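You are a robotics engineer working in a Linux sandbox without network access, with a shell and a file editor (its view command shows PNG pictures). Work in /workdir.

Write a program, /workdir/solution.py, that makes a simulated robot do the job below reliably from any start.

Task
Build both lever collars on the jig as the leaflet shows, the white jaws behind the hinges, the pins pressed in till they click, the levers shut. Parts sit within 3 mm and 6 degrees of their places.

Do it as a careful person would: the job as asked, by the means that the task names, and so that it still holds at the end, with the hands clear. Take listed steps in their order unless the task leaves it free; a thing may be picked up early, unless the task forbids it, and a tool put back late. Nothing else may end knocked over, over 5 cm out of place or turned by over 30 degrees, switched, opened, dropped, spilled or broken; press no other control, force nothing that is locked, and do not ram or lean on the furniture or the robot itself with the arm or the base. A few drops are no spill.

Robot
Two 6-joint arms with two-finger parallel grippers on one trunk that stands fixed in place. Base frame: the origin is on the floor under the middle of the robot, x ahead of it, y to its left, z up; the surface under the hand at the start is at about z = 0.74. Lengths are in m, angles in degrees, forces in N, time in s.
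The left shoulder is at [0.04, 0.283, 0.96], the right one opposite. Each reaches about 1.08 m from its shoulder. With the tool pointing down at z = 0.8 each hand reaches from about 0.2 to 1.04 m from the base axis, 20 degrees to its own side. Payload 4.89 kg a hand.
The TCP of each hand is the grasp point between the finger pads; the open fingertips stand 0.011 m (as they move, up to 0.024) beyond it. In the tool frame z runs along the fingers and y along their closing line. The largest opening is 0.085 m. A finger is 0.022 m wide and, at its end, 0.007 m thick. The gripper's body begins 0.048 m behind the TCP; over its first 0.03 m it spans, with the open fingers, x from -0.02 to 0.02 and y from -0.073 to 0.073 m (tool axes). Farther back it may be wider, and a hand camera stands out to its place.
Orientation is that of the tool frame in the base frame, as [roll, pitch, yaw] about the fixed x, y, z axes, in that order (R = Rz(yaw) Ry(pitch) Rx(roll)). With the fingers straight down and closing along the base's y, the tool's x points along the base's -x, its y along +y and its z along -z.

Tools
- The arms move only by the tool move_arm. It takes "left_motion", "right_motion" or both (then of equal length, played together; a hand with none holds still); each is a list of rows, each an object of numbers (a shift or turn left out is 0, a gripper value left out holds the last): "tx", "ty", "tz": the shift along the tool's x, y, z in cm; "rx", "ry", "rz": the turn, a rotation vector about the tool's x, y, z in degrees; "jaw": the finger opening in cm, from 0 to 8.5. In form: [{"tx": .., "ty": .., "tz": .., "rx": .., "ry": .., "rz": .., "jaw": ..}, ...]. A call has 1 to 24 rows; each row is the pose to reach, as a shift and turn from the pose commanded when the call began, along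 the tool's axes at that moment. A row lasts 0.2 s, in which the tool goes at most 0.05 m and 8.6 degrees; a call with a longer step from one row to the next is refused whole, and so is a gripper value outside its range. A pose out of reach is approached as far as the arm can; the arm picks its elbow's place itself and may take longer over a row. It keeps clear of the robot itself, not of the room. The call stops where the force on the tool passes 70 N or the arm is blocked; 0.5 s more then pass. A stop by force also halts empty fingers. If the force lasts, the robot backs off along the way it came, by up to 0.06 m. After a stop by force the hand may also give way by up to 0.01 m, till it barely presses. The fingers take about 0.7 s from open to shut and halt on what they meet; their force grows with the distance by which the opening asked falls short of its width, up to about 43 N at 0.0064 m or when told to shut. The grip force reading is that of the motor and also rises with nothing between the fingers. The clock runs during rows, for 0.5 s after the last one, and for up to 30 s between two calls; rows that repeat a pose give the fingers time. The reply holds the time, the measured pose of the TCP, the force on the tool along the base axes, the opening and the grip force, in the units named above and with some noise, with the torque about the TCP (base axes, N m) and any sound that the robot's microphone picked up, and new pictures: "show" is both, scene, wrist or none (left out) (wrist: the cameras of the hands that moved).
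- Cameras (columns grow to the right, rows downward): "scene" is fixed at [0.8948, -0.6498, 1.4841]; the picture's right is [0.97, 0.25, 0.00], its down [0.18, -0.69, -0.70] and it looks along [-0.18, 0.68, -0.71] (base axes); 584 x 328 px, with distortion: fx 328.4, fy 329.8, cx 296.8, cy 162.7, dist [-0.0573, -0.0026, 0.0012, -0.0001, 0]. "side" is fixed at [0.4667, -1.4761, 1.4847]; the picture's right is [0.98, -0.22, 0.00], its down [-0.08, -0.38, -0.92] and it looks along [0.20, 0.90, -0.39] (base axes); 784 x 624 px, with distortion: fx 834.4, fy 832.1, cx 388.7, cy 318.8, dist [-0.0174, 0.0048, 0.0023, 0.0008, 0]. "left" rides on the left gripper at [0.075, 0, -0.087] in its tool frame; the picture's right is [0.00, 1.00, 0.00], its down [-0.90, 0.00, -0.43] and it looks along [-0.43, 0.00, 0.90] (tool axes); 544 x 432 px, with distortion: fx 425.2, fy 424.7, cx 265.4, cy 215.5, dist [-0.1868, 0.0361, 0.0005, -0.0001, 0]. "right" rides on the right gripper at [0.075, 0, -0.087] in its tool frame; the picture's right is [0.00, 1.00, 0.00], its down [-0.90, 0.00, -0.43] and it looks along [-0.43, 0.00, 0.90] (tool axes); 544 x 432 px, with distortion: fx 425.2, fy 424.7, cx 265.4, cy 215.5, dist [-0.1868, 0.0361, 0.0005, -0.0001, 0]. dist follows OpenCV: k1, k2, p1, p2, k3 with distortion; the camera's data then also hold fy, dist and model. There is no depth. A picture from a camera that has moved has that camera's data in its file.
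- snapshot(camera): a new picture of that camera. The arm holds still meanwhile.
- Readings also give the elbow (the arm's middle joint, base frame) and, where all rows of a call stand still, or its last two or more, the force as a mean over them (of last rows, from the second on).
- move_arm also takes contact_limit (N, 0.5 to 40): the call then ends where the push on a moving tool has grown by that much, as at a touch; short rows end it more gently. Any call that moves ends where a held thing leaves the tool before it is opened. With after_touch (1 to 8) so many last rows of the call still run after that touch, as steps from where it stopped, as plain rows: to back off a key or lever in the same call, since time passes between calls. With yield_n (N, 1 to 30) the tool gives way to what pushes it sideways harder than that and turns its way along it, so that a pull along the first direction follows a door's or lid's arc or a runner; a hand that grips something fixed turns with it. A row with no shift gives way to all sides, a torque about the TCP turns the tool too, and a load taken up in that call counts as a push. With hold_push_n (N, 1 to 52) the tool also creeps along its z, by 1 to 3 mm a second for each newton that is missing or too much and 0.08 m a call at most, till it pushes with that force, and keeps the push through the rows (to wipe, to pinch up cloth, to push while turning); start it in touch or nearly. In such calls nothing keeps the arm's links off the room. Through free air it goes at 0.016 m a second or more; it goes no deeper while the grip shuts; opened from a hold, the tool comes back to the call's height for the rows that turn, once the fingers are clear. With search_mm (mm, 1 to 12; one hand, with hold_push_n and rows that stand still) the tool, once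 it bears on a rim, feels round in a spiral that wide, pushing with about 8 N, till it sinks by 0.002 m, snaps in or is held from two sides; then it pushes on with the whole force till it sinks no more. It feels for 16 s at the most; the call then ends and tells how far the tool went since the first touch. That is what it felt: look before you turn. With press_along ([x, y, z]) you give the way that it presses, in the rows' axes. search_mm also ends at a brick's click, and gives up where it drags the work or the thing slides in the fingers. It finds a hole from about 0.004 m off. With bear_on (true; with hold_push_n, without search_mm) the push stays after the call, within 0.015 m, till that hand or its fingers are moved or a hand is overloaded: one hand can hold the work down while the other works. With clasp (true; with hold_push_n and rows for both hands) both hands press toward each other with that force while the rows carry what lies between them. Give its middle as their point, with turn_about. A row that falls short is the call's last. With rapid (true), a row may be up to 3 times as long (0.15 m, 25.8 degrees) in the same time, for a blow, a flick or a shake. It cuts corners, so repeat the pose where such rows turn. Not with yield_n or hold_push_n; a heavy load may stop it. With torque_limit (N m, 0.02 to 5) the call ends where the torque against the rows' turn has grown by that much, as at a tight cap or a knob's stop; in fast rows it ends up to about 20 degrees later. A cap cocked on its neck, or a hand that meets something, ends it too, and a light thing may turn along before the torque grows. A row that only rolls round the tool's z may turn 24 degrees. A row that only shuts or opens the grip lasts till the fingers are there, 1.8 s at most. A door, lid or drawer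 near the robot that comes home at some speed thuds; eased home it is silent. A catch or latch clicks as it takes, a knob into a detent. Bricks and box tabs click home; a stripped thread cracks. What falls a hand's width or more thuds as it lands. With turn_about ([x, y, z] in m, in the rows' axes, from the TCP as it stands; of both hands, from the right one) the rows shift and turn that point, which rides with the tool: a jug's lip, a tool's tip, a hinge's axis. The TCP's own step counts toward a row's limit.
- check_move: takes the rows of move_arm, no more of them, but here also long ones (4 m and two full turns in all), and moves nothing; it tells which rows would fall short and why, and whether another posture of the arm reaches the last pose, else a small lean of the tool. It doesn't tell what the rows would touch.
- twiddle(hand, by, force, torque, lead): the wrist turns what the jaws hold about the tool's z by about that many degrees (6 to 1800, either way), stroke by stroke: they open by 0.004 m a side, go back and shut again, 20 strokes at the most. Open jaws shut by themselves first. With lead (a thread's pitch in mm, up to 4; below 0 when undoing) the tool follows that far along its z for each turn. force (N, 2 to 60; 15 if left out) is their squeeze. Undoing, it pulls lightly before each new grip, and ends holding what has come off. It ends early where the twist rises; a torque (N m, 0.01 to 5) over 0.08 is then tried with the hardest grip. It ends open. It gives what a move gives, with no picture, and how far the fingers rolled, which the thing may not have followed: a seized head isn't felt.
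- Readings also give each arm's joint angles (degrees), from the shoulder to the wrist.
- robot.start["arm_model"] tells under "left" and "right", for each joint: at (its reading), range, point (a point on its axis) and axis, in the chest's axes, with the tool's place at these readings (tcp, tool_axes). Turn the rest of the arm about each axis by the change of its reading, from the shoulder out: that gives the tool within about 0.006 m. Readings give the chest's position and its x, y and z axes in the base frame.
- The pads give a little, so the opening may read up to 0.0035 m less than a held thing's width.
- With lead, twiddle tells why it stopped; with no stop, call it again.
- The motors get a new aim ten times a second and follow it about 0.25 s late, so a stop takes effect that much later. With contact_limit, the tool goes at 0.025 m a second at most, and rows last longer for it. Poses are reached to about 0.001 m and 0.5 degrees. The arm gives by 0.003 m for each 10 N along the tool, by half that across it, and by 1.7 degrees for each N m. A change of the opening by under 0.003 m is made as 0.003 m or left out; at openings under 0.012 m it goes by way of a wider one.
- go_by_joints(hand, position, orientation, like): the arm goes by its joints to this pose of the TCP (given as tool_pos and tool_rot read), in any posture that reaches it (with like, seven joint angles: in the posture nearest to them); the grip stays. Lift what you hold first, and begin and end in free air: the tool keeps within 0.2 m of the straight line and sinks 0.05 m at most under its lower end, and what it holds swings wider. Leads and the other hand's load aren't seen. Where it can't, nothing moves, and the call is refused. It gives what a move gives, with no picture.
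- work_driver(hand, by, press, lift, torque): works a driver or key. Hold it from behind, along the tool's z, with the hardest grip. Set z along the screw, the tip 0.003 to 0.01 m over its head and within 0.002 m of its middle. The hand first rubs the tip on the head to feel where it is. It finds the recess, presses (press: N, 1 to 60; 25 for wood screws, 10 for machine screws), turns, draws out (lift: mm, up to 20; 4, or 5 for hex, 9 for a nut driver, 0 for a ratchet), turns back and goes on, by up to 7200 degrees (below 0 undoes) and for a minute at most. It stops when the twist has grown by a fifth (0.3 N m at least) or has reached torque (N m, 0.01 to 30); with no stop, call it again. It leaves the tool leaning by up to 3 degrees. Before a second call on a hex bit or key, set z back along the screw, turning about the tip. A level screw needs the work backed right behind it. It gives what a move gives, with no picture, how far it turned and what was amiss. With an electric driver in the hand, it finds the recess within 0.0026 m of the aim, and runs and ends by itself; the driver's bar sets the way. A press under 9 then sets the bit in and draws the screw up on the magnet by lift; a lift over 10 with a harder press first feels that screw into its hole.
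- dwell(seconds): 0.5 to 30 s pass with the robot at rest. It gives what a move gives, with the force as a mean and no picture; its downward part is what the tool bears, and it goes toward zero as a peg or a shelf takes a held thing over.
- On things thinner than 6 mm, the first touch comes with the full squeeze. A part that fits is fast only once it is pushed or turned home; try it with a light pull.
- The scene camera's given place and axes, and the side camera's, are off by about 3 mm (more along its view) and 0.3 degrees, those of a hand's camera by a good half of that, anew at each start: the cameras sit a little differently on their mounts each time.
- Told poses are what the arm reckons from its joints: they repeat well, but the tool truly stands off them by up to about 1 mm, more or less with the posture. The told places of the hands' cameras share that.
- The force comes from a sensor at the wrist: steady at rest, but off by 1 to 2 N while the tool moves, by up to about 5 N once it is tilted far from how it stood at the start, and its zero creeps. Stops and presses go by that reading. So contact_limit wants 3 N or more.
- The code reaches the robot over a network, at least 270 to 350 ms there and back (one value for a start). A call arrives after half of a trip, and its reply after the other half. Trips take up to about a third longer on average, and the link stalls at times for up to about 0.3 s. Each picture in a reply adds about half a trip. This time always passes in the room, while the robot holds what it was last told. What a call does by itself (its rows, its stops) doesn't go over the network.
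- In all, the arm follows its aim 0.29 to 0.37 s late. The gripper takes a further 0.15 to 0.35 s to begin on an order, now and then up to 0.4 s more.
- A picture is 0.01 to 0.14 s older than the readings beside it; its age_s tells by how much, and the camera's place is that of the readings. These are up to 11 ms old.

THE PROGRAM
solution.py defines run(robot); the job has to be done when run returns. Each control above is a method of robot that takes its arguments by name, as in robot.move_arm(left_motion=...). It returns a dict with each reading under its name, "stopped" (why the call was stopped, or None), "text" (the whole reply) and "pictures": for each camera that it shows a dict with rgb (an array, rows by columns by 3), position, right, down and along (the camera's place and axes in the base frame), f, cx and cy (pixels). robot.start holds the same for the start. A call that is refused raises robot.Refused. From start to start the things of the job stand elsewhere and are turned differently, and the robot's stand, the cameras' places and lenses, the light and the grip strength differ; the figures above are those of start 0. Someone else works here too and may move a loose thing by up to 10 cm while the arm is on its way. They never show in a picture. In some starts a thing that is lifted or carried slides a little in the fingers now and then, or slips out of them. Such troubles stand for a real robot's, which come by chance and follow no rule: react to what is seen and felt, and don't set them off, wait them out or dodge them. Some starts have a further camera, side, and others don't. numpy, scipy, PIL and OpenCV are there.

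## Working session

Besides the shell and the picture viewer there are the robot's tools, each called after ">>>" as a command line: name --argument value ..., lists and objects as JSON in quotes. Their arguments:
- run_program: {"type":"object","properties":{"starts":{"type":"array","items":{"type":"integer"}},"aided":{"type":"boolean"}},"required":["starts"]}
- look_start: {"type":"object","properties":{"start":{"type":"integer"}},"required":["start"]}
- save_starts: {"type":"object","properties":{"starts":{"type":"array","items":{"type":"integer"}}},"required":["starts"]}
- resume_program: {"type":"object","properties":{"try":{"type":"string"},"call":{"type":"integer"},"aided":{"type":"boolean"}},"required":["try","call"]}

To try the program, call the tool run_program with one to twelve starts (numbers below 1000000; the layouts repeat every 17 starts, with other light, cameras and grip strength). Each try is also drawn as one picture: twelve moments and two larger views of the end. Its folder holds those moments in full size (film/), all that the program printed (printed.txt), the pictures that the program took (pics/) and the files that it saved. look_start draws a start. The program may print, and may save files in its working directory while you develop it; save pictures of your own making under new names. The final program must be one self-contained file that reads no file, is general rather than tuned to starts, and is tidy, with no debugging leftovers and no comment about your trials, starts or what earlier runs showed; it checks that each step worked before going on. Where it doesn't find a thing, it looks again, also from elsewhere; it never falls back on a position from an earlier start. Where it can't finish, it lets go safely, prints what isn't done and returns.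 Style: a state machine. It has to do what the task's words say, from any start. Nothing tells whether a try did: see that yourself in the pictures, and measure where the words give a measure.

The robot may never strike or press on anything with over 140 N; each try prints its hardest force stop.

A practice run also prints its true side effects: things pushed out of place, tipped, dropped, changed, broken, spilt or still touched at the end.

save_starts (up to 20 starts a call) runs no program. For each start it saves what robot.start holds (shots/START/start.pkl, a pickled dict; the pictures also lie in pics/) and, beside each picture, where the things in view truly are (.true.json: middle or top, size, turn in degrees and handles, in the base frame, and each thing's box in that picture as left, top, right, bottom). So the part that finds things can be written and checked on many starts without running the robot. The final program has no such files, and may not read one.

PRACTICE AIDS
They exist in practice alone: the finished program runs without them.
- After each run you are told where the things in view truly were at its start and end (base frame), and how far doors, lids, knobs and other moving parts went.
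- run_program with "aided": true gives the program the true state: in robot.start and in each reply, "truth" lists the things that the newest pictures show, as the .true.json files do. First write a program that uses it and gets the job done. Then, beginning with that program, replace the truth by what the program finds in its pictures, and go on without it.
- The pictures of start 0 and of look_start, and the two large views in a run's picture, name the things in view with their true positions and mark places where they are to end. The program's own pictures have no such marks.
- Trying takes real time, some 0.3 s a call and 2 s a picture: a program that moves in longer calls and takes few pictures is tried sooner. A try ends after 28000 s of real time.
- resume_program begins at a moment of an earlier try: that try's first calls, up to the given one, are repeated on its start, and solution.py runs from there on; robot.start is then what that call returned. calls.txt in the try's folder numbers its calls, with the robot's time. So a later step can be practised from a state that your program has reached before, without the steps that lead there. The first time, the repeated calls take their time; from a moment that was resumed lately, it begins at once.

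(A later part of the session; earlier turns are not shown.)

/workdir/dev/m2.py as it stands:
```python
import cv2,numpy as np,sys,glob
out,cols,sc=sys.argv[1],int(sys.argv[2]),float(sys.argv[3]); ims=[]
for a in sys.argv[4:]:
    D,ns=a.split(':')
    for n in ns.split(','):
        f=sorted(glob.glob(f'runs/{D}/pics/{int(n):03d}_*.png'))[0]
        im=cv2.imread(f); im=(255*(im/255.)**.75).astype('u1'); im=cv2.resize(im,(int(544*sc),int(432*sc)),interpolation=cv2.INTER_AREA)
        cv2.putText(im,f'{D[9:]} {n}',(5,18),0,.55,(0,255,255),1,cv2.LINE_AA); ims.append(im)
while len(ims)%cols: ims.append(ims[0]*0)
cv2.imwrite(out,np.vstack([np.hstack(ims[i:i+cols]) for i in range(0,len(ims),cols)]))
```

```bash
cd /workdir
cmp solution.py final_v8.py && cmp solution.py runs/030_start150/solution.py && echo "solution.py is the build that ran"
grep -n "open(\|pickle\|truth\|imwrite\|sleep\|^import\|^from\|print(" solution.py
grep -h "trouble\|amiss" runs/030_start*/printed.txt | sort | uniq -c; grep -l "left the fingers" runs/030_start*/printed.txt | wc -l
args=""; for s in $(seq 139 150); do n=$(ls runs/030_start$s/pics/*.png | sed 's/.*\///; s/_.*//' | sort -n | tail -4 | head -1); m=$(ls runs/030_start$s/pics/*.png | sed 's/.*\///; s/_.*//' | sort -n | tail -1); args="$args 030_start$s:$n,$m"; done
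python3 dev/m2.py v/a.png 6 0.6 $args
```

```text
solution.py is the build that ran
12:import itertools
14:import cv2
15:import numpy as np
16:from scipy import ndimage
17:from scipy.spatial.transform import Rotation
1471:                print("trouble:", trouble)
1477:        print("not done: " + ", ".join(undone) if undone else "both collars are built")
1702:                print(f"a {part.kind.name} can't be found")
1767:        print("step:", step.name)
2084:            print("amiss:", step.name)
      1 amiss: ring 2
      4 trouble: the lever has left the fingers
      1 trouble: the lever is not where it was
      2 trouble: the pad has left the fingers
      2 trouble: the ring has left the fingers
5
```

View /workdir/v/a.png

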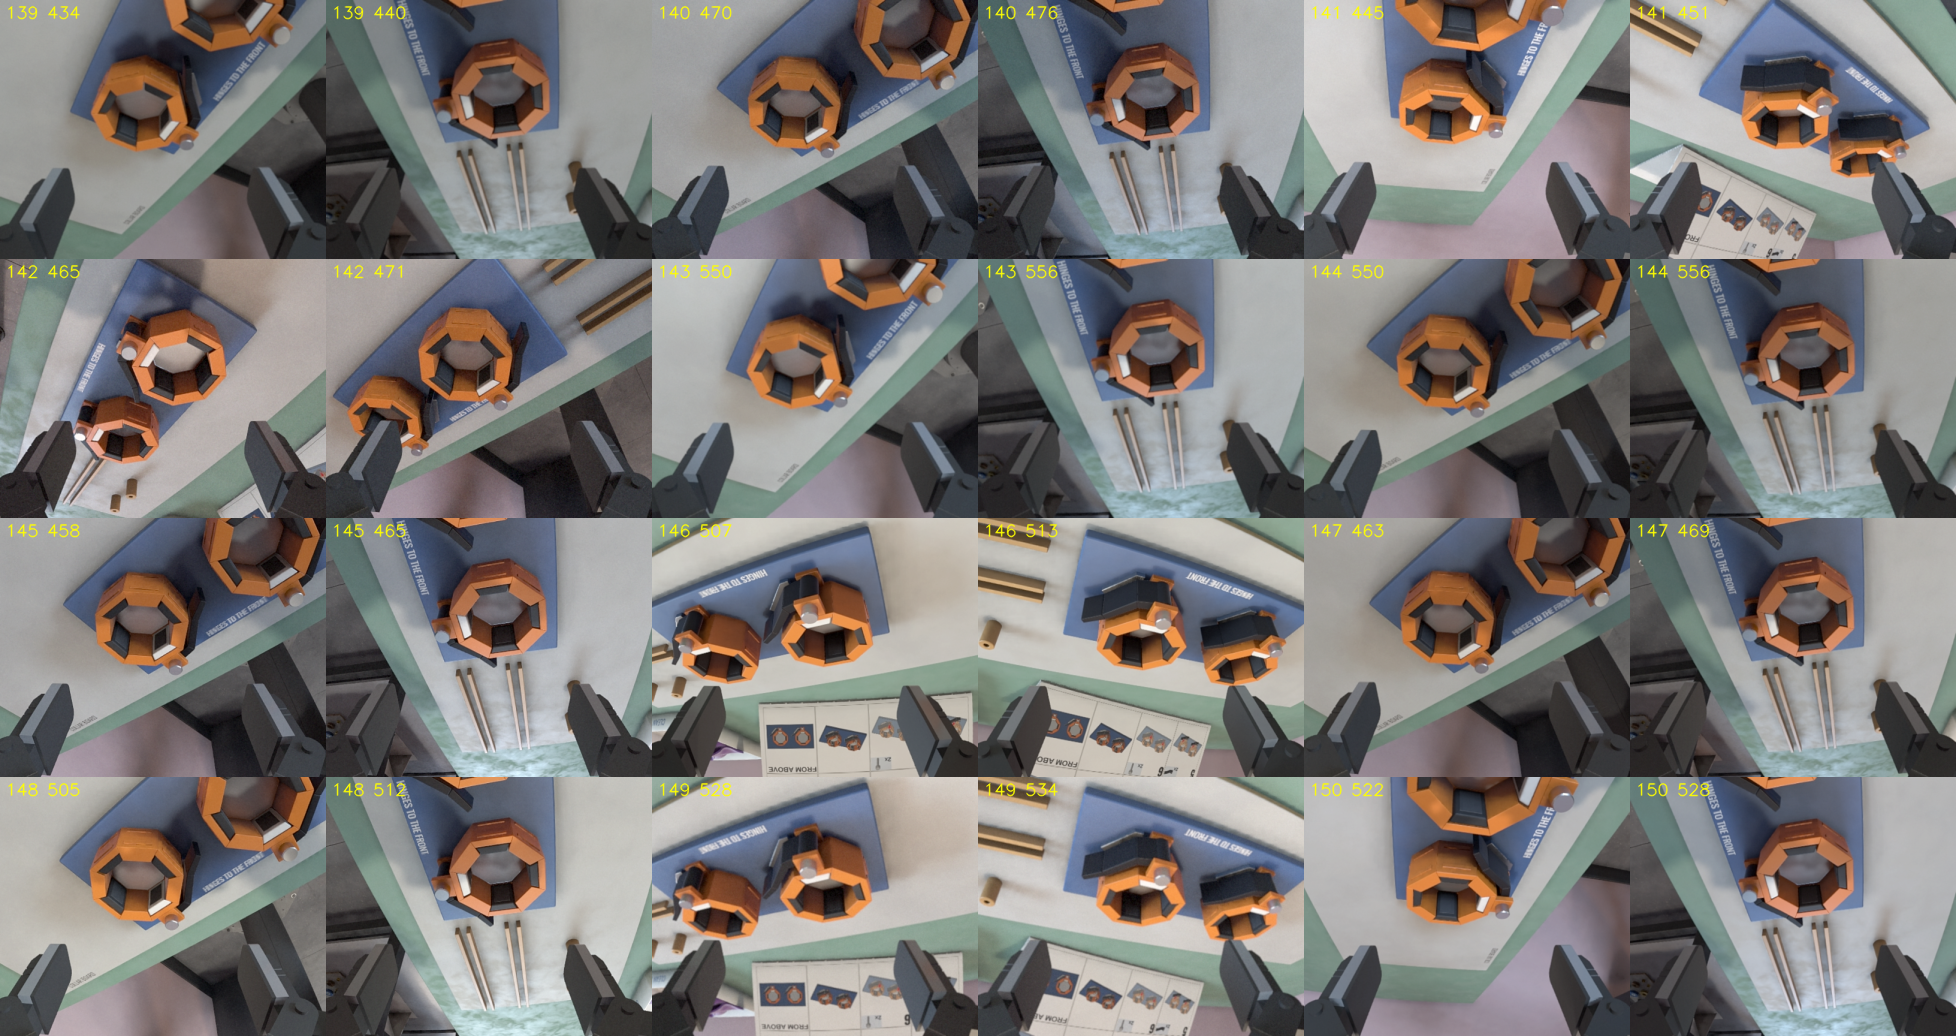

